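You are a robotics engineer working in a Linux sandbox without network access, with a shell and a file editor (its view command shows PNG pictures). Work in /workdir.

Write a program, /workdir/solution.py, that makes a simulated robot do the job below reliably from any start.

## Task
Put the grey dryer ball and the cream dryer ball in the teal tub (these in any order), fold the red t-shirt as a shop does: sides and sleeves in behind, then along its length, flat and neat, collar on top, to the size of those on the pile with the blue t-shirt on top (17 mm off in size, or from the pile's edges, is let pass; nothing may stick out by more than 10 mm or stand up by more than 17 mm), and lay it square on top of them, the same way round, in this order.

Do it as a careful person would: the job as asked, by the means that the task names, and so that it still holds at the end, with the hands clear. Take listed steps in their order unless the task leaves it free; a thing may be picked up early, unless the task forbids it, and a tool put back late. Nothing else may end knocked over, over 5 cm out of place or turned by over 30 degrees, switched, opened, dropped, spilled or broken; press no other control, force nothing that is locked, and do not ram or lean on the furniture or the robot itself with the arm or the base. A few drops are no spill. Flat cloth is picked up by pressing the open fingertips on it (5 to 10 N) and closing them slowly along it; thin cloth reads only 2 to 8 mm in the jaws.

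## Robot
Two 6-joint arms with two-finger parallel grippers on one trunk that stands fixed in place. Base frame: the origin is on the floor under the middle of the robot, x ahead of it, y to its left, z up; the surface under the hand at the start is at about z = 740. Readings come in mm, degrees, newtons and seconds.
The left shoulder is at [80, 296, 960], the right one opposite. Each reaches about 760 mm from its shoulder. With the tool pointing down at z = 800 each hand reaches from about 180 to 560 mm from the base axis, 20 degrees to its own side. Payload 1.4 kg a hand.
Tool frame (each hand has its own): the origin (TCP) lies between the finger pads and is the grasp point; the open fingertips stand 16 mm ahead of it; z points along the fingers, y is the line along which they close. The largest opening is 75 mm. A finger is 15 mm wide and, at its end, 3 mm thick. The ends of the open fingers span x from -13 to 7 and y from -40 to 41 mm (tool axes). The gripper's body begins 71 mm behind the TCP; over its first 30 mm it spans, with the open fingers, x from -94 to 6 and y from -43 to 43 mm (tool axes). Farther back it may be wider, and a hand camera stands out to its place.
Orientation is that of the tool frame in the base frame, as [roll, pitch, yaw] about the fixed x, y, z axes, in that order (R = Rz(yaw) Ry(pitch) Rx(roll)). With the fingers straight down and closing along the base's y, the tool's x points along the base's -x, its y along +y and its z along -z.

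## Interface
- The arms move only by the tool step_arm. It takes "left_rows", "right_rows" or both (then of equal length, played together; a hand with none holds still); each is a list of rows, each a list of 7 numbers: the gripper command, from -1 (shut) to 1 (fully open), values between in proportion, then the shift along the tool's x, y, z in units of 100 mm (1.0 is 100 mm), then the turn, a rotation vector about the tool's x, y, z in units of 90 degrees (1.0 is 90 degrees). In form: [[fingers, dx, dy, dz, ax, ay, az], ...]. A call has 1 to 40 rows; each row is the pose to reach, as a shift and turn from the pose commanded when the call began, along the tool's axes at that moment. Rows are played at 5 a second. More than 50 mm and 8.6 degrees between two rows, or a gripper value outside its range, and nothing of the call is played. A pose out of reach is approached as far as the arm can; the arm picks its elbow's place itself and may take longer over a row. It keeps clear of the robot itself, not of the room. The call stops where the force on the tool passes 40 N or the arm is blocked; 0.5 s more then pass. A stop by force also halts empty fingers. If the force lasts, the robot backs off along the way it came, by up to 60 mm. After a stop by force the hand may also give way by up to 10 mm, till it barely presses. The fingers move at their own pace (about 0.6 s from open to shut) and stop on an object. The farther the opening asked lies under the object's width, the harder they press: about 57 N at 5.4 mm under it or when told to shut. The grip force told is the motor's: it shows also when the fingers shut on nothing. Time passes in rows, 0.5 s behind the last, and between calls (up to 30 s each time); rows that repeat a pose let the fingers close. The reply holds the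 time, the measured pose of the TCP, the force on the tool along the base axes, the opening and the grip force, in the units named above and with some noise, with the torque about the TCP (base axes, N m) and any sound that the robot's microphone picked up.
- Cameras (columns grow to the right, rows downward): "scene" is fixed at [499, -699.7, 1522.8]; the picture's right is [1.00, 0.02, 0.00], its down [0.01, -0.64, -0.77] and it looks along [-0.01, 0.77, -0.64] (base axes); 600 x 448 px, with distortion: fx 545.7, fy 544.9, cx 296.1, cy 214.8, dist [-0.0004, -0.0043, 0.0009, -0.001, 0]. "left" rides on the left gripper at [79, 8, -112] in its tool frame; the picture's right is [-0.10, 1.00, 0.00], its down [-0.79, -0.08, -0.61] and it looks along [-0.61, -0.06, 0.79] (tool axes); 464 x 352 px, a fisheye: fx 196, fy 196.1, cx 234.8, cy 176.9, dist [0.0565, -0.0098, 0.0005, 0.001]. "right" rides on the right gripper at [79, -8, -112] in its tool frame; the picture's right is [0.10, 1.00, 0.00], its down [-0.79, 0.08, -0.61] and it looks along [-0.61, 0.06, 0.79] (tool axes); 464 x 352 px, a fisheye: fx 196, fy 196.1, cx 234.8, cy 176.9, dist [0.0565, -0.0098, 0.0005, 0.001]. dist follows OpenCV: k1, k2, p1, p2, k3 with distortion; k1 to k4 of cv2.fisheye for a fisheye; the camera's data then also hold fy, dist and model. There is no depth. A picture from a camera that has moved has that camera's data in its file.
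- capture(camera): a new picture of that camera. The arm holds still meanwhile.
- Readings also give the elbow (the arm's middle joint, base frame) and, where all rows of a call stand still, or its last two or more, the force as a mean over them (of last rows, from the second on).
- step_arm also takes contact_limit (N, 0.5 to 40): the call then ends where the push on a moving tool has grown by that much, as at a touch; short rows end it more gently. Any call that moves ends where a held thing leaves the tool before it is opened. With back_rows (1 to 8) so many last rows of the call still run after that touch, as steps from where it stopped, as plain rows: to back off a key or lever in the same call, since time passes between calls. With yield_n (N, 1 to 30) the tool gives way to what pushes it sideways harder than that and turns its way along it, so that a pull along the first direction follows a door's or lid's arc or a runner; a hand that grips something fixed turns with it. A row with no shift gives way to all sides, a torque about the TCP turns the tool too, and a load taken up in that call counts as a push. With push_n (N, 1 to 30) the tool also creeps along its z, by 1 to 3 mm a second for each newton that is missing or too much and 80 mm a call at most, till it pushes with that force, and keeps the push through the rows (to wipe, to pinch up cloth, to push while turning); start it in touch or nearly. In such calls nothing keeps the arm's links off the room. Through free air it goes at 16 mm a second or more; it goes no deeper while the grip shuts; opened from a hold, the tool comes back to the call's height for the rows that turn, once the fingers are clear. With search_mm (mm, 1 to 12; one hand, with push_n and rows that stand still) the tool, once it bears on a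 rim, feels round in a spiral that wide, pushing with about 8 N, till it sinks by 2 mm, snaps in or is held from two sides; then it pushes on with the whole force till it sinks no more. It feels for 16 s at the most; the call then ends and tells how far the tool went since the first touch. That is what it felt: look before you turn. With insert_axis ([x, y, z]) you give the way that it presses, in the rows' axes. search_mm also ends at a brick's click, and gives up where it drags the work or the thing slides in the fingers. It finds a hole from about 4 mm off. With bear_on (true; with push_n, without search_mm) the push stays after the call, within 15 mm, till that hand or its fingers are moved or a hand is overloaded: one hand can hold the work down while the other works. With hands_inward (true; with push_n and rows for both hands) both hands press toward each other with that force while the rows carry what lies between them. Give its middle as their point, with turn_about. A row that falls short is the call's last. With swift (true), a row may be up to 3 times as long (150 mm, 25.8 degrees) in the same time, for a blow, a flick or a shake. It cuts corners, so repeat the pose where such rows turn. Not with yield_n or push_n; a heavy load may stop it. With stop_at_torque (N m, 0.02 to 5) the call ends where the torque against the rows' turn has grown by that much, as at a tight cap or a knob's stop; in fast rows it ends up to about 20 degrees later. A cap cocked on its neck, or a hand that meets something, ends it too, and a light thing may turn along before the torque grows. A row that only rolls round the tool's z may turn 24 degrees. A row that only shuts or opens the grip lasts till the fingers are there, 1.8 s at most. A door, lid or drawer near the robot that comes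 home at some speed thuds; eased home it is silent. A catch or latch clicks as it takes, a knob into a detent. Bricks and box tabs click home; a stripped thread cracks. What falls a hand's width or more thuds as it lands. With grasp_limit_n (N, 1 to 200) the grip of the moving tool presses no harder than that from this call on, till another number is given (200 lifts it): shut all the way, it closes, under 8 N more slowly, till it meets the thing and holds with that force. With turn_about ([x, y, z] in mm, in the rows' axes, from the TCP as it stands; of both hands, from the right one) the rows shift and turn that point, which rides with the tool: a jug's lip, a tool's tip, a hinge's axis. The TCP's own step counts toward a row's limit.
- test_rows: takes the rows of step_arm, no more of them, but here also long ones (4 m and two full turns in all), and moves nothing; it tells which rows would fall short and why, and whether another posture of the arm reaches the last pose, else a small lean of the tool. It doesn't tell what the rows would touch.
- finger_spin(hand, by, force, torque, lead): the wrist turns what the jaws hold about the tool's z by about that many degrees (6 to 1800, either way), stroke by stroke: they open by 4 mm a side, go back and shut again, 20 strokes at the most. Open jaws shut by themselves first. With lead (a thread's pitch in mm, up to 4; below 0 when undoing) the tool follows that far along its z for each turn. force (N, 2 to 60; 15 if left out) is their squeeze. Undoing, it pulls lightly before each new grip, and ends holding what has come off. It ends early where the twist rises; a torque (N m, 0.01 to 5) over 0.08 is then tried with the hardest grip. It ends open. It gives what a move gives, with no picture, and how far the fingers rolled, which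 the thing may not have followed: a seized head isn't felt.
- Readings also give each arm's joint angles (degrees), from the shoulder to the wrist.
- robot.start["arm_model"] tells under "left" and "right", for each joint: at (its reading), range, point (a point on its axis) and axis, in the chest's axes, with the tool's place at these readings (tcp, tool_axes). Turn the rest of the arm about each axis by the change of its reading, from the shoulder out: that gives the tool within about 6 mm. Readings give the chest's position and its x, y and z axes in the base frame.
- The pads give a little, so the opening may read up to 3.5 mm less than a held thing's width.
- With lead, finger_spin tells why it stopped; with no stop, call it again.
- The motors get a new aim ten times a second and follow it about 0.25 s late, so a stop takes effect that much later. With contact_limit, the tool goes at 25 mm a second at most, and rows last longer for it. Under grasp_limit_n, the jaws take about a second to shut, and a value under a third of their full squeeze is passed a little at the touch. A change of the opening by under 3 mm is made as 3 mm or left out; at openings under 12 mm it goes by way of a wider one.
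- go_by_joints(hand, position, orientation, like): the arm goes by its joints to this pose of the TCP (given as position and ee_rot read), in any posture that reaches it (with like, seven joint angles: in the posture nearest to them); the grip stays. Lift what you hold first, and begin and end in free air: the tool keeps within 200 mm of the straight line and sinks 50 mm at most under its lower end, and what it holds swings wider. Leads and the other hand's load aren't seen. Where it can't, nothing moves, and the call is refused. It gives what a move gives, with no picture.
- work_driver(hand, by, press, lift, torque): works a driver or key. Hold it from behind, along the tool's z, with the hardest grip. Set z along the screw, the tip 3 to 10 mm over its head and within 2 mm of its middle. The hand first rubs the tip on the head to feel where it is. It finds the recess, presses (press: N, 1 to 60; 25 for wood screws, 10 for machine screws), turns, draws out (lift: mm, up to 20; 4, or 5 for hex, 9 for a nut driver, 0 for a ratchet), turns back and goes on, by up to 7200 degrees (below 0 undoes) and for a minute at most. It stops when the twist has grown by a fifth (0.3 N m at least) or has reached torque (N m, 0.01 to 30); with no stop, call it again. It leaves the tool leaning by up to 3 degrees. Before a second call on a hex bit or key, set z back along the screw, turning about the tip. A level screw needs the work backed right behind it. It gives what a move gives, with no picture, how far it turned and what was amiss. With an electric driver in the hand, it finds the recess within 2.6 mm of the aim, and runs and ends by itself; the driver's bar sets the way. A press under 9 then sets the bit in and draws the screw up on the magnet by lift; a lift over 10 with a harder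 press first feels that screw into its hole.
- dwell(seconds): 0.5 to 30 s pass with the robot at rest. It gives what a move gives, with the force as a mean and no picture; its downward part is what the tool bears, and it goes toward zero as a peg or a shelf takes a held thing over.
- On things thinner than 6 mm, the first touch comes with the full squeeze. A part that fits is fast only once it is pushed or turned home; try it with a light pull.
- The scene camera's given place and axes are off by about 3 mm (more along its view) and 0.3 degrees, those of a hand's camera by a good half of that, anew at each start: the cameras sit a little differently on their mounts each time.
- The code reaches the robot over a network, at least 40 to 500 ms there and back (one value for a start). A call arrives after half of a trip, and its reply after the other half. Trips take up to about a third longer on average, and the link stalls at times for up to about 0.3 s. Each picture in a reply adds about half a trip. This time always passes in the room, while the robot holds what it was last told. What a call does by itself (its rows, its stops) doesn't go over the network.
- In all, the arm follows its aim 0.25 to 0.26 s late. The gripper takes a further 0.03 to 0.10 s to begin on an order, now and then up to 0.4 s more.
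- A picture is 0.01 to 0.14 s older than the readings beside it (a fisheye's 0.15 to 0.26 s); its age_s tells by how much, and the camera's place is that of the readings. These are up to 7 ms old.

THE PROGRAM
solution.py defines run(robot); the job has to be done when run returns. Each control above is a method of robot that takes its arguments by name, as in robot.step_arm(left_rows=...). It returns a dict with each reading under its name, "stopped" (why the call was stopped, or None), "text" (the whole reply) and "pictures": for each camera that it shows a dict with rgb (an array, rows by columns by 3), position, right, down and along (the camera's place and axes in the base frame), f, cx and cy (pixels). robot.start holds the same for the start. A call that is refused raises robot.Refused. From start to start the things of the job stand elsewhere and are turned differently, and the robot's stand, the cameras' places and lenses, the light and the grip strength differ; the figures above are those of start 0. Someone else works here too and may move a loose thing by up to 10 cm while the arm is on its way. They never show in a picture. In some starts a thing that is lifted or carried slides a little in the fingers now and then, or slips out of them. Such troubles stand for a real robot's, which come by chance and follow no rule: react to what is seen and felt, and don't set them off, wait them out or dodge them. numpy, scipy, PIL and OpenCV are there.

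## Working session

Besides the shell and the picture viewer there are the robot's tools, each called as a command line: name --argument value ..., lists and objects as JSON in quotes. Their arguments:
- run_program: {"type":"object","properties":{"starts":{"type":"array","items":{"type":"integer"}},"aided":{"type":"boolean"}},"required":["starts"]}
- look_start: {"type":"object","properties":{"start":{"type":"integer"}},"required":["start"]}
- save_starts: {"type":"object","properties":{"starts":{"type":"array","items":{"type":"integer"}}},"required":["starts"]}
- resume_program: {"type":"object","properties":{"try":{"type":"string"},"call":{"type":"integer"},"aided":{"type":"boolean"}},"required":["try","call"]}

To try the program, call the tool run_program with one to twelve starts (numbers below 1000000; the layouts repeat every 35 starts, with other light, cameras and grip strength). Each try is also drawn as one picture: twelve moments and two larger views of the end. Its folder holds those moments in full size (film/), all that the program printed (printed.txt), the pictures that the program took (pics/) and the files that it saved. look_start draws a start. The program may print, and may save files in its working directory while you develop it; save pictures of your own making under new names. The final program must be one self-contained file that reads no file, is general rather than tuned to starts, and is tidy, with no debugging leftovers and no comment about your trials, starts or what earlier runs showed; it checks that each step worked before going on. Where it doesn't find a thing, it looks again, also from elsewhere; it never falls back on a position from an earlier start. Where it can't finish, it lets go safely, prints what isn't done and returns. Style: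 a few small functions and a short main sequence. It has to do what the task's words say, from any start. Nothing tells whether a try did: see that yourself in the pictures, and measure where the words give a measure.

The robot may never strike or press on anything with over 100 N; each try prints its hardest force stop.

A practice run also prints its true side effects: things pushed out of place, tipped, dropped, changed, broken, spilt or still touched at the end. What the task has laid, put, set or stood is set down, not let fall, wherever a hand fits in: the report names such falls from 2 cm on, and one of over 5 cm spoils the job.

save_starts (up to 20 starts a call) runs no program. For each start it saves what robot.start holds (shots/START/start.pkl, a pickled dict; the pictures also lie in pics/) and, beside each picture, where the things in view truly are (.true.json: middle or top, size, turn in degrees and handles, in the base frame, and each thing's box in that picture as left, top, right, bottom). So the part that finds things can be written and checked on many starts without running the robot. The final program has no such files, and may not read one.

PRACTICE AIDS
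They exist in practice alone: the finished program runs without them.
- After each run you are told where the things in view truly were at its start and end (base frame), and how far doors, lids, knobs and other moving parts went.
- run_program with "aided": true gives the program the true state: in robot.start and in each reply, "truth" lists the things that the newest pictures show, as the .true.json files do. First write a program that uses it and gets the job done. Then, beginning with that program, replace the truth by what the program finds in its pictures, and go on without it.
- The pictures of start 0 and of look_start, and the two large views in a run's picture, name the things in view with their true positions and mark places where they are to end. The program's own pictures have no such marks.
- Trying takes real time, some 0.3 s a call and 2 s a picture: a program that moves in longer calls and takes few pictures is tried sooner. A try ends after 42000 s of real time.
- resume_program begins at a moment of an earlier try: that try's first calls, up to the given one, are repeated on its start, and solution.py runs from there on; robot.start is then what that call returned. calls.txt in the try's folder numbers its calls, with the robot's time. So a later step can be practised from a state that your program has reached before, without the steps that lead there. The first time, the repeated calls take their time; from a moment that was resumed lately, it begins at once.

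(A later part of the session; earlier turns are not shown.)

run_program --starts '[315,329,330,317,318,321,325,332,338,320,327,337]' --aided true

```text
start 315: the program ran to its end; ended at 406 s after 182 calls; force stops 0; side effects: none; picture: runs/020_start315/film.png
truly, at the start (base frame, mm): grey dryer ball middle [389.0, 312.0, 764.0], turned -107.0 degrees; teal tub top [520.0, 430.0, 744.0], turned -90.0 degrees; cream dryer ball middle [704.0, -203.0, 764.0], turned -145.0 degrees; red t-shirt middle [506.0, 80.0, 742.0], its own corners (two of the hem, then the upper outer ends) [[274.0, -87.0, 742.0], [275.0, 246.0, 742.0], [621.0, 332.0, 743.0], [621.0, -173.0, 743.0]], the middle of its top edge [709.0, 80.0, 742.0], 100% lying open; folded blue t-shirt middle [383.0, -317.0, 771.0], turned -87.0 degrees; folded yellow t-shirt middle [383.0, -313.0, 750.0], turned -89.0 degrees; teal tub middle [520.0, 430.0, 762.0], turned -90.0 degrees
truly, at the end (base frame, mm): grey dryer ball middle [472.0, 432.0, 768.0], turned -109.0 degrees; teal tub top [520.0, 430.0, 744.0], turned -90.0 degrees; cream dryer ball middle [553.0, 435.0, 769.0], turned -95.0 degrees; red t-shirt middle [379.0, -312.0, 792.0], its own corners (two of the hem, then the upper outer ends) [[438.0, -281.0, 789.0], [442.0, -320.0, 790.0], [432.0, -265.0, 792.0], [444.0, -355.0, 797.0]], the middle of its top edge [503.0, -309.0, 777.0], 29% lying open; folded blue t-shirt middle [383.0, -317.0, 771.0], turned -87.0 degrees; folded yellow t-shirt middle [383.0, -313.0, 750.0], turned -89.0 degrees; teal tub middle [520.0, 430.0, 762.0], turned -90.0 degrees

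start 329: the program ran to its end; ended at 450 s after 188 calls; force stops 0; side effects: none; picture: runs/020_start329/film.png
truly, at the start (base frame, mm): grey dryer ball middle [385.0, 136.0, 764.0], turned -58.0 degrees; teal tub top [520.0, 230.0, 744.0], turned -90.0 degrees; cream dryer ball middle [658.0, -459.0, 764.0], turned -160.0 degrees; red t-shirt middle [506.0, -120.0, 742.0], its own corners (two of the hem, then the upper outer ends) [[274.0, -287.0, 742.0], [275.0, 46.0, 742.0], [621.0, 132.0, 743.0], [621.0, -373.0, 743.0]], the middle of its top edge [709.0, -120.0, 742.0], 100% lying open; folded blue t-shirt middle [391.0, -489.0, 771.0], turned -83.0 degrees; folded yellow t-shirt middle [391.0, -482.0, 750.0], turned -85.0 degrees; teal tub middle [520.0, 230.0, 762.0], turned -90.0 degrees
truly, at the end (base frame, mm): grey dryer ball middle [473.0, 231.0, 768.0], turned -32.0 degrees; teal tub top [520.0, 230.0, 744.0], turned -90.0 degrees; cream dryer ball middle [550.0, 235.0, 769.0], turned -68.0 degrees; red t-shirt middle [393.0, -485.0, 793.0], its own corners (two of the hem, then the upper outer ends) [[460.0, -459.0, 790.0], [466.0, -503.0, 791.0], [448.0, -443.0, 797.0], [426.0, -499.0, 786.0]], the middle of its top edge [504.0, -467.0, 765.0], 29% lying open; folded blue t-shirt middle [383.0, -490.0, 771.0], turned -82.0 degrees; folded yellow t-shirt middle [390.0, -482.0, 750.0], turned -85.0 degrees; teal tub middle [520.0, 230.0, 762.0], turned -90.0 degrees

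start 330: the program ran to its end; ended at 501 s after 196 calls; force stops 0; side effects: none; picture: runs/020_start330/film.png
truly, at the start (base frame, mm): grey dryer ball middle [343.0, 161.0, 764.0], turned -110.0 degrees; teal tub top [520.0, 280.0, 744.0], turned -90.0 degrees; cream dryer ball middle [685.0, -429.0, 764.0], turned 177.0 degrees; red t-shirt middle [506.0, -70.0, 742.0], its own corners (two of the hem, then the upper outer ends) [[274.0, -237.0, 742.0], [275.0, 96.0, 742.0], [621.0, 182.0, 743.0], [621.0, -323.0, 743.0]], the middle of its top edge [709.0, -70.0, 742.0], 100% lying open; folded blue t-shirt middle [390.0, -438.0, 771.0], turned -85.0 degrees; folded yellow t-shirt middle [391.0, -431.0, 750.0], turned -87.0 degrees; teal tub middle [520.0, 280.0, 762.0], turned -90.0 degrees
truly, at the end (base frame, mm): grey dryer ball middle [562.0, 279.0, 768.0], turned -83.0 degrees; teal tub top [520.0, 280.0, 744.0], turned -90.0 degrees; cream dryer ball middle [476.0, 284.0, 769.0], turned -74.0 degrees; red t-shirt middle [389.0, -432.0, 792.0], its own corners (two of the hem, then the upper outer ends) [[453.0, -386.0, 790.0], [465.0, -436.0, 791.0], [437.0, -388.0, 796.0], [444.0, -457.0, 790.0]], the middle of its top edge [508.0, -431.0, 780.0], 31% lying open; folded blue t-shirt middle [390.0, -438.0, 771.0], turned -85.0 degrees; folded yellow t-shirt middle [391.0, -431.0, 750.0], turned -87.0 degrees; teal tub middle [520.0, 280.0, 762.0], turned -90.0 degrees

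start 317: the program ran to its end; ended at 462 s after 195 calls; force stops 0; side effects: none; picture: runs/020_start317/film.png
truly, at the start (base frame, mm): grey dryer ball middle [357.0, 220.0, 764.0], turned -102.0 degrees; teal tub top [420.0, 330.0, 744.0], turned -90.0 degrees; cream dryer ball middle [499.0, -374.0, 764.0], turned -101.0 degrees; red t-shirt middle [406.0, -20.0, 742.0], its own corners (two of the hem, then the upper outer ends) [[174.0, -187.0, 742.0], [175.0, 146.0, 742.0], [521.0, 232.0, 743.0], [521.0, -273.0, 743.0]], the middle of its top edge [609.0, -20.0, 742.0], 100% lying open; folded blue t-shirt middle [286.0, -370.0, 771.0], turned -90.0 degrees; folded yellow t-shirt middle [285.0, -367.0, 750.0], turned -92.0 degrees; teal tub middle [420.0, 330.0, 762.0], turned -90.0 degrees
truly, at the end (base frame, mm): grey dryer ball middle [466.0, 330.0, 768.0], turned -36.0 degrees; teal tub top [420.0, 330.0, 744.0], turned -90.0 degrees; cream dryer ball middle [374.0, 329.0, 768.0], turned -12.0 degrees; red t-shirt middle [281.0, -373.0, 790.0], its own corners (two of the hem, then the upper outer ends) [[345.0, -338.0, 789.0], [346.0, -378.0, 790.0], [300.0, -434.0, 800.0], [295.0, -353.0, 788.0]], the middle of its top edge [407.0, -362.0, 774.0], 33% lying open; folded blue t-shirt middle [286.0, -370.0, 771.0], turned -90.0 degrees; folded yellow t-shirt middle [285.0, -367.0, 750.0], turned -92.0 degrees; teal tub middle [420.0, 330.0, 762.0], turned -90.0 degrees

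start 318: the program ran to its end; ended at 485 s after 200 calls; force stops 0; side effects: none; picture: runs/020_start318/film.png
truly, at the start (base frame, mm): grey dryer ball middle [413.0, 252.0, 764.0], turned -108.0 degrees; teal tub top [520.0, 380.0, 744.0], turned -90.0 degrees; cream dryer ball middle [617.0, -267.0, 764.0], turned -96.0 degrees; red t-shirt middle [506.0, 30.0, 742.0], its own corners (two of the hem, then the upper outer ends) [[274.0, -137.0, 742.0], [275.0, 196.0, 742.0], [621.0, 282.0, 743.0], [621.0, -223.0, 743.0]], the middle of its top edge [709.0, 30.0, 742.0], 100% lying open; folded blue t-shirt middle [385.0, -367.0, 771.0], turned -87.0 degrees; folded yellow t-shirt middle [385.0, -362.0, 750.0], turned -89.0 degrees; teal tub middle [520.0, 380.0, 762.0], turned -90.0 degrees
truly, at the end (base frame, mm): grey dryer ball middle [474.0, 380.0, 768.0], turned -151.0 degrees; teal tub top [520.0, 380.0, 744.0], turned -90.0 degrees; cream dryer ball middle [570.0, 382.0, 770.0], turned -23.0 degrees; red t-shirt middle [387.0, -369.0, 794.0], its own corners (two of the hem, then the upper outer ends) [[451.0, -341.0, 791.0], [451.0, -383.0, 790.0], [414.0, -373.0, 786.0], [438.0, -419.0, 801.0]], the middle of its top edge [505.0, -362.0, 771.0], 28% lying open; folded blue t-shirt middle [385.0, -367.0, 771.0], turned -87.0 degrees; folded yellow t-shirt middle [385.0, -362.0, 750.0], turned -89.0 degrees; teal tub middle [520.0, 380.0, 762.0], turned -90.0 degrees

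start 321: the program ran to its end; ended at 477 s after 213 calls; force stops 0; side effects: none; picture: runs/020_start321/film.png
truly, at the start (base frame, mm): grey dryer ball middle [321.0, 271.0, 764.0], turned -123.0 degrees; teal tub top [470.0, 380.0, 744.0], turned -90.0 degrees; cream dryer ball middle [573.0, -299.0, 764.0], turned 51.0 degrees; red t-shirt middle [456.0, 30.0, 742.0], its own corners (two of the hem, then the upper outer ends) [[224.0, -137.0, 742.0], [225.0, 196.0, 742.0], [571.0, 282.0, 743.0], [571.0, -223.0, 743.0]], the middle of its top edge [659.0, 30.0, 742.0], 100% lying open; folded blue t-shirt middle [336.0, -343.0, 771.0], turned -86.0 degrees; folded yellow t-shirt middle [337.0, -338.0, 750.0], turned -89.0 degrees; teal tub middle [470.0, 380.0, 762.0], turned -90.0 degrees
truly, at the end (base frame, mm): grey dryer ball middle [510.0, 382.0, 768.0], turned -120.0 degrees; cream dryer ball middle [437.0, 386.0, 769.0], turned 132.0 degrees; red t-shirt middle [335.0, -343.0, 793.0], its own corners (two of the hem, then the upper outer ends) [[346.0, -232.0, 767.0], [411.0, -360.0, 791.0], [346.0, -356.0, 786.0], [390.0, -383.0, 801.0]], the middle of its top edge [453.0, -335.0, 778.0], 29% lying open; folded blue t-shirt middle [335.0, -343.0, 771.0], turned -86.0 degrees; folded yellow t-shirt middle [337.0, -338.0, 750.0], turned -89.0 degrees; teal tub middle [470.0, 380.0, 762.0], turned -90.0 degrees

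start 325: the program ran to its end; ended at 567 s after 207 calls; force stops 0; side effects: none; picture: runs/020_start325/film.png
truly, at the start (base frame, mm): grey dryer ball middle [291.0, 190.0, 764.0], turned -70.0 degrees; teal tub top [470.0, 330.0, 744.0], turned -90.0 degrees; cream dryer ball middle [651.0, -343.0, 764.0], turned -11.0 degrees; red t-shirt middle [456.0, -20.0, 742.0], its own corners (two of the hem, then the upper outer ends) [[224.0, -187.0, 742.0], [225.0, 146.0, 742.0], [571.0, 232.0, 743.0], [571.0, -273.0, 743.0]], the middle of its top edge [659.0, -20.0, 742.0], 100% lying open; folded blue t-shirt middle [335.0, -366.0, 771.0], turned -86.0 degrees; folded yellow t-shirt middle [336.0, -360.0, 750.0], turned -88.0 degrees; teal tub middle [470.0, 330.0, 762.0], turned -90.0 degrees
truly, at the end (base frame, mm): grey dryer ball middle [505.0, 328.0, 768.0], turned -37.0 degrees; cream dryer ball middle [432.0, 333.0, 769.0], turned 89.0 degrees; red t-shirt middle [330.0, -367.0, 793.0], its own corners (two of the hem, then the upper outer ends) [[397.0, -347.0, 791.0], [402.0, -382.0, 790.0], [368.0, -310.0, 796.0], [386.0, -397.0, 790.0]], the middle of its top edge [449.0, -371.0, 774.0], 29% lying open; folded blue t-shirt middle [329.0, -366.0, 771.0], turned -87.0 degrees; folded yellow t-shirt middle [336.0, -360.0, 750.0], turned -88.0 degrees; teal tub middle [470.0, 330.0, 762.0], turned -90.0 degrees

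start 332: the program ran to its end; ended at 629 s after 258 calls; force stops 2, the hardest at 46 N; side effects: none; picture: runs/020_start332/film.png
truly, at the start (base frame, mm): grey dryer ball middle [296.0, 147.0, 764.0], turned -125.0 degrees; teal tub top [470.0, 280.0, 744.0], turned -90.0 degrees; cream dryer ball middle [619.0, -357.0, 764.0], turned -89.0 degrees; red t-shirt middle [456.0, -70.0, 742.0], its own corners (two of the hem, then the upper outer ends) [[224.0, -237.0, 742.0], [225.0, 96.0, 742.0], [571.0, 182.0, 743.0], [571.0, -323.0, 743.0]], the middle of its top edge [659.0, -70.0, 742.0], 100% lying open; folded blue t-shirt middle [336.0, -433.0, 771.0], turned -87.0 degrees; folded yellow t-shirt middle [335.0, -429.0, 750.0], turned -90.0 degrees; teal tub middle [470.0, 280.0, 762.0], turned -90.0 degrees
truly, at the end (base frame, mm): grey dryer ball middle [424.0, 281.0, 768.0], turned -97.0 degrees; teal tub top [470.0, 280.0, 744.0], turned -90.0 degrees; cream dryer ball middle [502.0, 285.0, 769.0], turned -6.0 degrees; red t-shirt middle [460.0, 13.0, 750.0], its own corners (two of the hem, then the upper outer ends) [[661.0, 7.0, 750.0], [662.0, -28.0, 750.0], [341.0, 58.0, 758.0], [417.0, 24.0, 759.0]], the middle of its top edge [352.0, 69.0, 774.0], 41% lying open; folded blue t-shirt middle [336.0, -433.0, 771.0], turned -87.0 degrees; folded yellow t-shirt middle [335.0, -429.0, 750.0], turned -90.0 degrees; teal tub middle [470.0, 280.0, 762.0], turned -90.0 degrees
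Stopped because the folded shirt has not the size of those on the pile. Not done: the shirt folded along its length; the shirt square on the pile.

start 338: the program ran to its end; ended at 493 s after 198 calls; force stops 2, the hardest at 40 N; side effects: none; picture: runs/020_start338/film.png
truly, at the start (base frame, mm): grey dryer ball middle [311.0, 214.0, 764.0], turned -118.0 degrees; teal tub top [420.0, 330.0, 744.0], turned -90.0 degrees; cream dryer ball middle [502.0, -330.0, 764.0], turned 121.0 degrees; red t-shirt middle [406.0, -20.0, 742.0], its own corners (two of the hem, then the upper outer ends) [[174.0, -187.0, 742.0], [175.0, 146.0, 742.0], [521.0, 232.0, 743.0], [521.0, -273.0, 743.0]], the middle of its top edge [609.0, -20.0, 742.0], 100% lying open; folded blue t-shirt middle [283.0, -366.0, 771.0], turned -89.0 degrees; folded yellow t-shirt middle [281.0, -362.0, 750.0], turned -91.0 degrees; teal tub middle [420.0, 330.0, 762.0], turned -90.0 degrees
truly, at the end (base frame, mm): grey dryer ball middle [468.0, 330.0, 768.0], turned -125.0 degrees; teal tub top [420.0, 330.0, 744.0], turned -90.0 degrees; cream dryer ball middle [373.0, 331.0, 768.0], turned -157.0 degrees; red t-shirt middle [484.0, -9.0, 752.0], its own corners (two of the hem, then the upper outer ends) [[662.0, 22.0, 756.0], [666.0, -3.0, 750.0], [447.0, -29.0, 775.0], [562.0, -27.0, 767.0]], the middle of its top edge [349.0, -30.0, 746.0], 37% lying open; folded blue t-shirt middle [283.0, -366.0, 771.0], turned -89.0 degrees; folded yellow t-shirt middle [281.0, -362.0, 750.0], turned -91.0 degrees; teal tub middle [420.0, 330.0, 762.0], turned -90.0 degrees
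Stopped because the cloth could not be pinched. Not done: the shirt folded along its length; the shirt square on the pile.

start 320: the program ran to its end; ended at 462 s after 227 calls; force stops 0; side effects: none; picture: runs/020_start320/film.png
truly, at the start (base frame, mm): grey dryer ball middle [385.0, 298.0, 764.0], turned -102.0 degrees; teal tub top [420.0, 430.0, 744.0], turned -90.0 degrees; cream dryer ball middle [494.0, -268.0, 764.0], turned -87.0 degrees; red t-shirt middle [406.0, 80.0, 742.0], its own corners (two of the hem, then the upper outer ends) [[174.0, -87.0, 742.0], [175.0, 246.0, 742.0], [521.0, 332.0, 743.0], [521.0, -173.0, 743.0]], the middle of its top edge [609.0, 80.0, 742.0], 100% lying open; teal tub middle [420.0, 430.0, 762.0], turned -90.0 degrees; folded blue t-shirt middle [287.0, -266.0, 771.0], turned -87.0 degrees; folded yellow t-shirt middle [287.0, -261.0, 750.0], turned -89.0 degrees
truly, at the end (base frame, mm): grey dryer ball middle [374.0, 431.0, 768.0], turned -101.0 degrees; cream dryer ball middle [467.0, 429.0, 768.0], turned -13.0 degrees; red t-shirt middle [302.0, -271.0, 793.0], its own corners (two of the hem, then the upper outer ends) [[373.0, -240.0, 789.0], [380.0, -274.0, 788.0], [367.0, -217.0, 790.0], [362.0, -306.0, 806.0]], the middle of its top edge [399.0, -259.0, 773.0], 25% lying open; teal tub middle [420.0, 430.0, 762.0], turned -90.0 degrees; folded blue t-shirt middle [261.0, -265.0, 771.0], turned -87.0 degrees; folded yellow t-shirt middle [285.0, -261.0, 750.0], turned -89.0 degrees
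Stopped because the folded shirt does not match the pile's edges. Not done: the shirt square on the pile.

start 327: the program ran to its end; ended at 428 s after 199 calls; force stops 0; side effects: none; picture: runs/020_start327/film.png
truly, at the start (base frame, mm): grey dryer ball middle [476.0, 268.0, 764.0], turned -104.0 degrees; teal tub top [520.0, 380.0, 744.0], turned -90.0 degrees; cream dryer ball middle [676.0, -262.0, 764.0], turned -1.0 degrees; red t-shirt middle [506.0, 30.0, 742.0], its own corners (two of the hem, then the upper outer ends) [[274.0, -137.0, 742.0], [275.0, 196.0, 742.0], [621.0, 282.0, 743.0], [621.0, -223.0, 743.0]], the middle of its top edge [709.0, 30.0, 742.0], 100% lying open; folded blue t-shirt middle [381.0, -299.0, 771.0], turned -88.0 degrees; folded yellow t-shirt middle [379.0, -295.0, 750.0], turned -91.0 degrees; teal tub middle [520.0, 380.0, 762.0], turned -90.0 degrees
truly, at the end (base frame, mm): grey dryer ball middle [563.0, 382.0, 768.0], turned -53.0 degrees; teal tub top [520.0, 380.0, 744.0], turned -90.0 degrees; cream dryer ball middle [470.0, 377.0, 769.0], turned 73.0 degrees; red t-shirt middle [534.0, -292.0, 765.0], its own corners (two of the hem, then the upper outer ends) [[586.0, -260.0, 750.0], [587.0, -303.0, 748.0], [570.0, -252.0, 749.0], [581.0, -337.0, 754.0]], the middle of its top edge [652.0, -294.0, 742.0], 26% lying open; folded blue t-shirt middle [381.0, -299.0, 771.0], turned -88.0 degrees; folded yellow t-shirt middle [379.0, -295.0, 750.0], turned -91.0 degrees; teal tub middle [520.0, 380.0, 762.0], turned -90.0 degrees
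Stopped because the folded shirt has not the size of those on the pile. Not done: the shirt square on the pile.

start 337: the program ran to its end; ended at 438 s after 201 calls; force stops 0; side effects: none; picture: runs/020_start337/film.png
truly, at the start (base frame, mm): grey dryer ball middle [432.0, 159.0, 764.0], turned -87.0 degrees; teal tub top [470.0, 280.0, 744.0], turned -90.0 degrees; cream dryer ball middle [599.0, -388.0, 764.0], turned -55.0 degrees; red t-shirt middle [456.0, -70.0, 742.0], its own corners (two of the hem, then the upper outer ends) [[224.0, -237.0, 742.0], [225.0, 96.0, 742.0], [571.0, 182.0, 743.0], [571.0, -323.0, 743.0]], the middle of its top edge [659.0, -70.0, 742.0], 100% lying open; folded blue t-shirt middle [328.0, -426.0, 771.0], turned -89.0 degrees; teal tub middle [470.0, 280.0, 762.0], turned -90.0 degrees; folded yellow t-shirt middle [327.0, -423.0, 750.0], turned -92.0 degrees
truly, at the end (base frame, mm): grey dryer ball middle [513.0, 280.0, 768.0], turned -44.0 degrees; teal tub top [470.0, 280.0, 744.0], turned -90.0 degrees; cream dryer ball middle [419.0, 281.0, 769.0], turned 33.0 degrees; red t-shirt middle [326.0, -426.0, 793.0], its own corners (two of the hem, then the upper outer ends) [[386.0, -410.0, 790.0], [391.0, -450.0, 790.0], [385.0, -383.0, 794.0], [301.0, -389.0, 792.0]], the middle of its top edge [451.0, -434.0, 772.0], 30% lying open; folded blue t-shirt middle [328.0, -426.0, 771.0], turned -89.0 degrees; folded yellow t-shirt middle [327.0, -423.0, 750.0], turned -92.0 degrees; teal tub middle [470.0, 280.0, 762.0], turned -90.0 degrees
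```

```bash
cd /workdir && cp -r src src_020 && for d in runs/020*; do echo "#### $(basename $d) $(grep '^V ' $d/log.txt | sed 's/} {.*/}/')"; grep "^==\|SLIP\|packet\|OFF\|stray\|TEXT\|TROUBLE\|held\|nudge \[\|OUT OF" $d/log.txt | grep -v "pic \|/play [lr] at" | sed 's/\(\.[0-9]\)[0-9]*/\1/g; s/tips.*//; s/array//g; s/\[[0-9.]*|[0-9]*\]//' | cut -c1-130 | tr '\n' ';' | sed 's/  */ /g' | cut -c1-2000; echo; done; cat tmp/s4.py
```

```text
#### 020_start315 V 0 {}
== balls ;== flat ;== side 1 ; held {'right': ([ 334.9, -237.1]), 'left': ([ 17.9, -143.8])}; stray (200, 480) 0 [93.3]; stray (-30, 200) 0 [88.7];== side 2 ; held {'left': ([334.4, 237.1]), 'right': ([ 18.1, 143.5])}; stray (200, 480) 0 [92.3]; stray (-30, 200) 0 [90.3];== centre ;== turn ;== length ; held {'left': ([408.9, -75.5]), 'right': ([407.4, 75.3])}; packet [418.8 17.4 1.7] [225.8 188.1] ;== behind ; packet [ 540. -308.3 5.6] [220.2 184.3] ; OFF [10.9 2.2 1.5];== draw ; held {'right': ([29.6, 4.2])}; packet [ 270.2 -326.7 5. ] [220.2 180.9] ; OFF [-0.4 2.4 0.5];== square ; nudge [ 314.8 -378.1 790. ] [0. 0. 0.] 0; nudge [ 305.3 -268.5 790. ] [0. 0. 0.] 0; packet [ 266.6 -327.6 5.2] [223.6 180.4] ; OFF [-4. 2.2 0.8];== end ;

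#### 020_start317 V 2 {'slip': [('fold_over', 'far', 5, 0)]}
== balls ;== flat ;== side 1 ; held {'left': ([336.2, 238.1]), 'right': ([ 17.8, 143.7])}; SLIP fold_over left 5 of 25; stray (200, 480) 127 [168.1]; stray (200, 480) 163 [167.5]; held {'left': ([352.7, 143.6])}; stray (200, 480) 0 [96.3]; stray (-30, 200) 0 [87.4];== side 2 ; held {'right': ([ 335. , -236.5]), 'left': ([ 18.5, -143.3])}; stray (200, 480) 0 [93.3]; stray (-30, 200) 0 [92.];== centre ;== turn ;== length ; held {'left': ([409.6, -74.9]), 'right': ([409.8, 75.7])}; packet [418.9 8.7 -3.8] [222.3 219.9] ;== behind ; packet [ 430.2 -364.5 1.4] [221. 219.6] ; OFF [-0.8 6.6 -0. ];== draw ; held {'right': ([26.9, 6.7])}; packet [ 173.7 -377.3 0.8] [219.7 209.6] ; OFF [ 1. -1.2 -0.5];== square ; nudge [ 214.5 -431.8 790. ] [0. 0. 0.] 0; nudge [ 213. -321.8 790. ] [0. 0. 0.] 0; packet [ 172.2 -376. 0.7] [220.9 208.2] ; OFF [-0.5 0.1 -0.5];== end ;

#### 020_start318 V 3 {'slip': [('fold_over', 'far', 14, 1), ('carry_ball', 'left', 6, 0)]}
== balls ; SLIP carry_ball left 6 of 13;== flat ;== side 1 ; held {'right': ([ 336.5, -235.6]), 'left': ([ 18.5, -143.7])}; stray (200, 480) 0 [93.5]; stray (-30, 200) 0 [89.];== side 2 ; held {'left': ([333.5, 236.8]), 'right': ([ 15. , 143.8])}; SLIP fold_over left 14 of 25; stray (200, 480) 0 [95.3]; stray (-30, 200) 0 [92.5];== centre ;== turn ;== length ; held {'left': ([408.6, -74.9]), 'right': ([407.1, 72.6])}; packet [419.2 -12.1 -3.3] [220.7 186.9] ;== behind ; packet [ 541.3 -361.8 5.7] [213.9 182.6] ; OFF [ 8.9 -0.6 0.7];== draw ; held {'right': ([28.9, 5.2])}; packet [ 280.5 -381.2 3.3] [211.7 179.5] ; OFF [ 3.1 -0.9 -1.6];== square ; nudge [ 323.6 -433.8 790. ] [0. 0. 0.] 0; nudge [ 317.3 -324. 790. ] [0. 0. 0.] 0; packet [ 277.5 -382.8 3.2] [213.9 179.3] ;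 OFF [-0. -2.3 -1.6];== end ;

#### 020_start320 V 5 {'slip': [('draw_onto', 'right', 3, 0)]}
== balls ;== flat ;== side 1 ; held {'right': ([ 334.8, -238.5]), 'left': ([ 17.6, -144.2])}; stray (200, 480) 0 [92.5]; stray (-30, 200) 0 [89.2];== side 2 ; held {'left': ([334.8, 237.8]), 'right': ([ 17.8, 142.8])}; stray (200, 480) 0 [91.2]; stray (-30, 200) 0 [89.7];== centre ;== turn ;== length ; held {'left': ([407.2, -74.5]), 'right': ([408.4, 73.6])}; packet [424.8 42.6 -6.1] [226.3 181. ] ;== behind ; packet [ 431.3 -250.6 5.5] [227.3 178.9] ; OFF [-1.5 3.4 0.8];== draw ; held {'right': ([26. , 5.7])}; SLIP draw_onto right 3 of 5; packet [ 412.1 -246.7 4.7] [204.9 154.9] ; OFF [241.1 8. 0.1];== draw ; held {'right': ([40.4, 5.8])}; packet [ 202.2 -280.9 7.1] [193.8 168.8] ; OFF [29. -4.8 2.4];== square ; nudge [ 248.6 -330.5 790. ] [0. 0. 0.] 0; nudge [ 235.1 -221.4 790. ] [0. 0. 0.] 0; packet [ 200. -280.3 6.4] [195.2 168.7] ; OFF [26.9 -5.3 1.8]; nudge [ 259.6 -273.6 790. ] [-32.3 5.5 0. ] -1.7; TEXT nudge/play ["right hand out of reach, approached as far as the arm can: row 1 (row 1: the arm would meet the robot's body; ; TEXT nudge/play ["right hand out of reach, approached as far as the arm can: row 1 (row 1: the arm would meet the robot's body; ; TEXT nudge/play ["right hand out of reach, approached as far as the arm can: row 1 (row 1: the arm would meet the robot's body; ; TEXT nudge/play ["right hand out of reach, approached as far as the arm can: row 1 (row 1: the arm would meet the robot's body; ; TEXT nudge/play ["right hand out of reach, approached as far as the arm can: row 1 (row 1: the arm would meet the robot's body; ; packet [ 198.9 -280.6 6.8] [196.2 168.2] ; OFF [25.8 -4.7 2.2]; nudge [ 258.5 -273.5 790. ] [-31.2 5.3 0. ] -2.1; TEXT nudge/play ["right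 hand out of reach, approached as far as the arm can: row 1 (row 1: the arm would meet the robot's body; ; TEXT nudge/play ["right hand out of reach, approached as far as the arm can: row 1 (row 1: the arm would meet the robot's body; ; TEXT nudge/play ["right hand out of reach, approached a

#### 020_start321 V 6 {'slip': [('fold_over', 'near', 6, 0)]}
== balls ;== flat ;== side 1 ; held {'right': ([ 337.8, -238.4]), 'left': ([ 18.3, -141.9])}; SLIP fold_over left 6 of 25; stray (200, 480) 0 [95.3]; stray (-30, 200) 17 [115.6]; stray (200, 480) 0 [90.7]; stray (-30, 200) 20 [116.3]; TEXT travel/play ['left hand out of reach, approached as far as the arm can: row 12 (row 12: the arm would meet the other arm; s; TEXT travel/play ['left hand out of reach, approached as far as the arm can: row 1 (row 1: the arm would meet the other arm; sho; TEXT travel/play ['left hand out of reach, approached as far as the arm can: row 1 (row 1: the arm would meet the other arm; sho; TEXT pinch/play ['left hand out of reach, approached as far as the arm can: row 1 (row 1: the arm would meet the other arm; shor; TEXT pinch/play ['left hand out of reach, approached as far as the arm can: row 1 (row 1: the arm would meet the other arm; shor; held {'left': ([139.7, 52.7])}; TEXT carry/play ['the left forearm leant on something, up to 5 N']; stray (200, 480) 0 [95.3]; stray (-30, 200) 18 [116.8]; stray (200, 480) 0 [87.7]; stray (-30, 200) 15 [114.2]; TEXT travel/play ['left hand out of reach, approached as far as the arm can: row 12 (row 12: the arm would meet the other arm; s; TEXT travel/play ['left hand out of reach, approached as far as the arm can: row 1 (row 1: the arm would meet the other arm; sho; TEXT travel/play ['left hand out of reach, approached as far as the arm can: row 1 (row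 1: the arm would meet the other arm; sho; TEXT pinch/play ['left hand out of reach, approached as far as the arm can: row 1 (row 1: the arm would meet the other arm; shor; TEXT pinch/play ['left hand out of reach, approached as far as the arm can: row 1 (row 1: the arm would meet the other arm; shor; held {'left': ([141.3, 52.6])}; TEXT carry/play ['the left forearm leant on something, up to 6 N']; stray (200, 480) 0 [95.]; stray (-30, 200) 12 [112.];== side 2 ; held {'left': ([335.7, 237.9]), 'right': ([ 19.4, 142.5])}; stray (200, 480) 0 [92.4]; s

#### 020_start325 V 10 {'slip': [('roll_over', 'left', 4, 0)]}
== balls ;== flat ;== side 1 ; held {'left': ([337.2, 236.6]), 'right': ([ 18.8, 140.4])}; stray (200, 480) 0 [92.5]; stray (-30, 200) 0 [88.3];== side 2 ; held {'right': ([ 336.9, -237.9]), 'left': ([ 18.5, -143.7])}; stray (200, 480) 0 [91.8]; stray (-30, 200) 0 [88.9];== centre ;== turn ;== length ; held {'left': ([406.2, -72. ]), 'right': ([403.6, 71.9])}; SLIP roll_over left 4 of 25;== length ; held {'left': ([407.2, -73.2]), 'right': ([406.2, 70.5])}; packet [425.1 3.5 2.5] [219. 187.3] ;== behind ; packet [ 492.4 -357.5 7.1] [215.9 187.3] ; OFF [ 7.3 -2.3 0.9];== draw ; held {'right': ([28.8, 4.8])}; packet [ 226.9 -377.8 3.7] [214.2 184.9] ; OFF [-2.4 0.3 -2. ];== square ; nudge [ 270.3 -430.1 790. ] [0. 0. 0.] 0; nudge [ 263.2 -320.3 790. ] [0. 0. 0.] 0; packet [ 223.3 -380.1 3.9] [217.6 183.9] ; OFF [-6.1 -1.2 -1.7];== end ;

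#### 020_start327 V 12 {'slip': [('draw_onto', 'right', 3, 1)]}
== balls ;== flat ;== side 1 ; held {'right': ([ 335.5, -236.2]), 'left': ([ 19.9, -143.2])}; stray (200, 480) 0 [94.5]; stray (-30, 200) 0 [88.6];== side 2 ; held {'left': ([333.8, 238. ]), 'right': ([ 18.3, 142.7])}; stray (200, 480) 0 [93.9]; stray (-30, 200) 0 [91.9];== centre ;== turn ;== length ; held {'left': ([405.3, -75. ]), 'right': ([403. , 72.7])}; packet [417.3 15. -0.1] [222.4 191.1] ;== behind ; packet [ 545.2 -293. 4.5] [219.1 188.8] ; OFF [13.6 1.7 1.3];== draw ; held {'right': ([28.5, 6.5])}; SLIP draw_onto right 3 of 6; packet [ 451.8 -299.7 4.4] [177.7 168.7] ; packet [ 451.2 -294.3 4.9] [179.7 167.2] ; packet [ 451.4 -289.6 4.5] [180.5 165.7] ; packet [ 451.9 -288.4 6. ] [178.8 166.3] ;TROUBLE the folded shirt has not the size of those on the pile;

#### 020_start329 V 14 {}
== balls ;== flat ;== side 1 ; held {'left': ([336.5, 236.4]), 'right': ([ 19.6, 143.1])}; stray (200, 480) 0 [93.9]; stray (-30, 200) 0 [87.9];== side 2 ; held {'right': ([ 334.2, -236. ]), 'left': ([ 18.1, -145.3])}; stray (200, 480) 0 [96.5]; stray (-30, 200) 0 [92.4];== centre ;== turn ;== length ; held {'left': ([407.8, -74.1]), 'right': ([407.1, 76.3])}; packet [418.1 -54.1 0.7] [220.1 195.9] ;== behind ; packet [ 543.3 -474.5 10.5] [213.3 198.7] ; OFF [11. -1.4 1.6];== draw ; held {'right': ([27.5, 5.8])}; packet [ 281.5 -509.6 9.7] [212.2 182.3] ; packet [ 282.5 -510.6 10.9] [211.9 188.7] ; OFF [3. 4.7 2.8];== square ; nudge [ 332.2 -557. 790. ] [0. 0. 0.] 0; nudge [ 311.4 -449. 790. ] [0. 0. 0.] 0; packet [ 278.5 -509.4 8.4] [213.9 179.3] ; packet [ 281.1 -509.1 10.4] [213.3 187.6] ; OFF [1.8 5.5 2.3];== end ;

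#### 020_start330 V 15 {'slip': [('carry_ball', 'right', 9, 0)]}
== balls ; SLIP carry_ball right 9 of 23;== flat ;== side 1 ; held {'left': ([337.7, 238.6]), 'right': ([ 20.2, 143.6])}; stray (200, 480) 0 [92.2]; stray (-30, 200) 0 [89.2];== side 2 ; held {'right': ([ 335.8, -235.7]), 'left': ([ 19.2, -144.1])}; stray (200, 480) 0 [95.1]; stray (-30, 200) 0 [92.];== centre ;== turn ;== length ; held {'left': ([408.3, -74.5]), 'right': ([404.5, 73.4])}; packet [417.2 5.5 -1.8] [219. 194.4] ;== behind ; packet [ 545.3 -427.1 6.4] [214. 198.1] ; OFF [ 9.5 -0.1 0.2];== draw ; held {'right': ([27.7, 5.7])}; packet [ 283.6 -453.3 5.8] [214.6 186.9] ; OFF [ 2.2 0.8 -0.4];== square ; nudge [ 329. -504. 790.] [0. 0. 0.] 0; nudge [ 317.8 -394.5 790. ] [0. 0. 0.] 0; packet [ 281.1 -453.6 5.6] [216. 187.7] ; OFF [-0.3 0.5 -0.6];== end ;

#### 020_start332 V 17 {'slip': [('roll_over', 'right', 12, 0)]}
== balls ;== flat ;== side 1 ; held {'left': ([334.8, 238.1]), 'right': ([ 18.9, 143. ])}; stray (200, 480) 0 [92.5]; stray (-30, 200) 0 [88.6];== side 2 ; held {'right': ([ 336.8, -237.9]), 'left': ([ 18. , -144.2])}; stray (200, 480) 0 [95.8]; stray (-30, 200) 0 [90.9];== centre ;== turn ;== length ; held {'left': ([408.7, -75.3]), 'right': ([404.2, 73.1])}; SLIP roll_over right 12 of 25;== length ; held {}; held {}; held {}; TEXT pinch/play ['stopped in row 5 (right hand): the force on the tool passed its limit at 45 N (the readings are from after the; TEXT pinch/play ['stopped in row 3 (right hand): the force on the tool passed its limit at 46 N (the readings are from after the; held {'left': ([411.1, -74.5]), 'right': ([411.9, 77.5])}; packet [332.7 14.7 -5.2] [330.9 173.9] ; packet [330.1 17.5 -5.2] [331.9 174.9] ; packet [330.5 16.7 -5.2] [332.4 174.6] ; packet [327.9 19.2 -5.6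] [336. 175.8] ; packet [335. 14.6 -5.3] [328.9 174.1] ; packet [325.4 19.5 -5.4] [337.8 175.1] ; packet [331.5 16.1 -5. ] [330.9 173.6] ; packet [326.4 18.1 -5.4] [337. 175.2] ; packet [329. 16.2 -5. ] [333.9 173.7] ; packet [318.3 19.7 -5.5] [345.3 175.4] ; packet [334.5 14.5 -5.3] [329.2 174. ] ; packet [327.4 19. -5.4] [335.4 175.2] ; packet [332.6 16.5 -5.2] [330.2 174.6] ; packet [323.9 19.5 -5.5] [339. 175.3] ; packet [316. 20.3 -5.5] [346.8 175.1] ; packet [321.6 19.5 -5.5] [341. 175.5] ; packet [332.2 15.7 -5. ] [330.4 173.7] ; packet [324.9 18.7 -5.4] [338.5 175.4] ;TROUBLE the folded shirt has not the size of those on the pile;

#### 020_start337 V 22 {'slip': [('draw_onto', 'right', 2, 2)]}
== balls ;== flat ;== side 1 ; held {'left': ([332.1, 238.8]), 'right': ([ 18.8, 141.4])}; stray (200, 480) 0 [93.5]; stray (-30, 200) 0 [88.4];== side 2 ; held {'right': ([ 336. , -236.7]), 'left': ([ 18.8, -143.3])}; stray (200, 480) 0 [95.7]; stray (-30, 200) 0 [90.2];== centre ;== turn ;== length ; held {'left': ([410. , -74.1]), 'right': ([410.3, 73.3])}; packet [424.9 -5.4 5.3] [222.5 201. ] ;== behind ; packet [ 472.2 -420.2 3.9] [219.7 192. ] ; OFF [-8.2 8.2 2. ];== draw ; held {'right': ([28., 7.])}; SLIP draw_onto right 2 of 8; packet [ 318.9 -422.9 -4.1] [190. 181.7] ; OFF [96.3 -3.9 -5.7];== draw ; held {'right': ([28. , 6.9])}; packet [ 226.7 -432.9 -0.9] [215.2 187.9] ; OFF [ 4.3 -5.1 -2.5];== square ; nudge [ 265.9 -488.5 790. ] [0. 0. 0.] 0; nudge [ 267.6 -378.5 790. ] [0. 0. 0.] 0; packet [ 222.3 -434. -0.7] [217.7 187.7] ; OFF [-0.2 -5.8 -2.4]; nudge [ 347.3 -435.6 790. ] [ 0. 11.4 0. ] 2.3; packet [ 221.7 -430.3 0.2] [218.5 187.8] ; OFF [-0.5 -0.4 -1.5];== end ;

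#### 020_start338 V 23 {'slip': [('roll_over', 'left', 18, 0)]}
== balls ;== flat ;== side 1 ; held {'left': ([331.4, 235.2]), 'right': ([ 18.3, 143. ])}; stray (200, 480) 0 [92.]; stray (-30, 200) 0 [88.7];== side 2 ; held {'right': ([ 334.2, -234.2]), 'left': ([ 16. , -143.8])}; stray (200, 480) 0 [91.]; stray (-30, 200) 0 [89.1];== centre ;== turn ;== length ; held {'left': ([407.6, -75.2]), 'right': ([407.3, 73.6])}; SLIP roll_over left 18 of 25;== length ; held {}; held {}; TEXT pinch/play ['stopped in row 5 (right hand): the force on the tool passed its limit at 40 N (the readings are from after the; held {}; TEXT pinch/play ['stopped in row 4 (right hand): the force on the tool passed its limit at 40 N (the readings are from after the; held {};TROUBLE the cloth could not be pinched;

"""Per start: strip before the length fold, packet on the table, packet on the pile."""
import sys, numpy as np
sys.path.insert(0,'/workdir/dev')
from vw import *
run, starts = sys.argv[1], sys.argv[2].split(',')
ims=[]
for s in starts:
    P = pics(f'{run}_start{s}'); row=[]
    c=[p for p in P if p['tag']=='find_shirt']
    if c:
        p=c[-1]; t=shirt(p); row.append(top(p,t['centre'],255,125,746,0.6,f"{s} {t['top_z']:.0f}"))
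    c=[p for p in P if p['tag']=='measure_packet']
    for p in c[:1]+c[1:][-1:]:
        t=shirt(p); polys=[]; on = t['centre'][2] > 775
        if on:
            b = p['truth']['folded blue t-shirt']; polys=[G['place'](np.array([*b['centre'][:2], b['yaw']+90]), G['oblong'](229,189)[:, :2])]
        row.append(top(p,t['centre'],153,135,800 if on else 758,1.0,f"{p['stage']} {t['top_z']:.0f}",polys=polys))
    if row: ims.append(np.hstack([r[:305] for r in row]))
sheet(ims,2)
```

```bash
cd /workdir && python tmp/s4.py 020 315,329,330,317,318,321 && cp v/a.png v/a1.png && python tmp/s4.py 020 325,332,338,320,327,337 && cp v/a.png v/a2.png
```

```text
/workdir/v/a.png (921, 1384, 3)
/workdir/v/a.png (921, 1384, 3)
```

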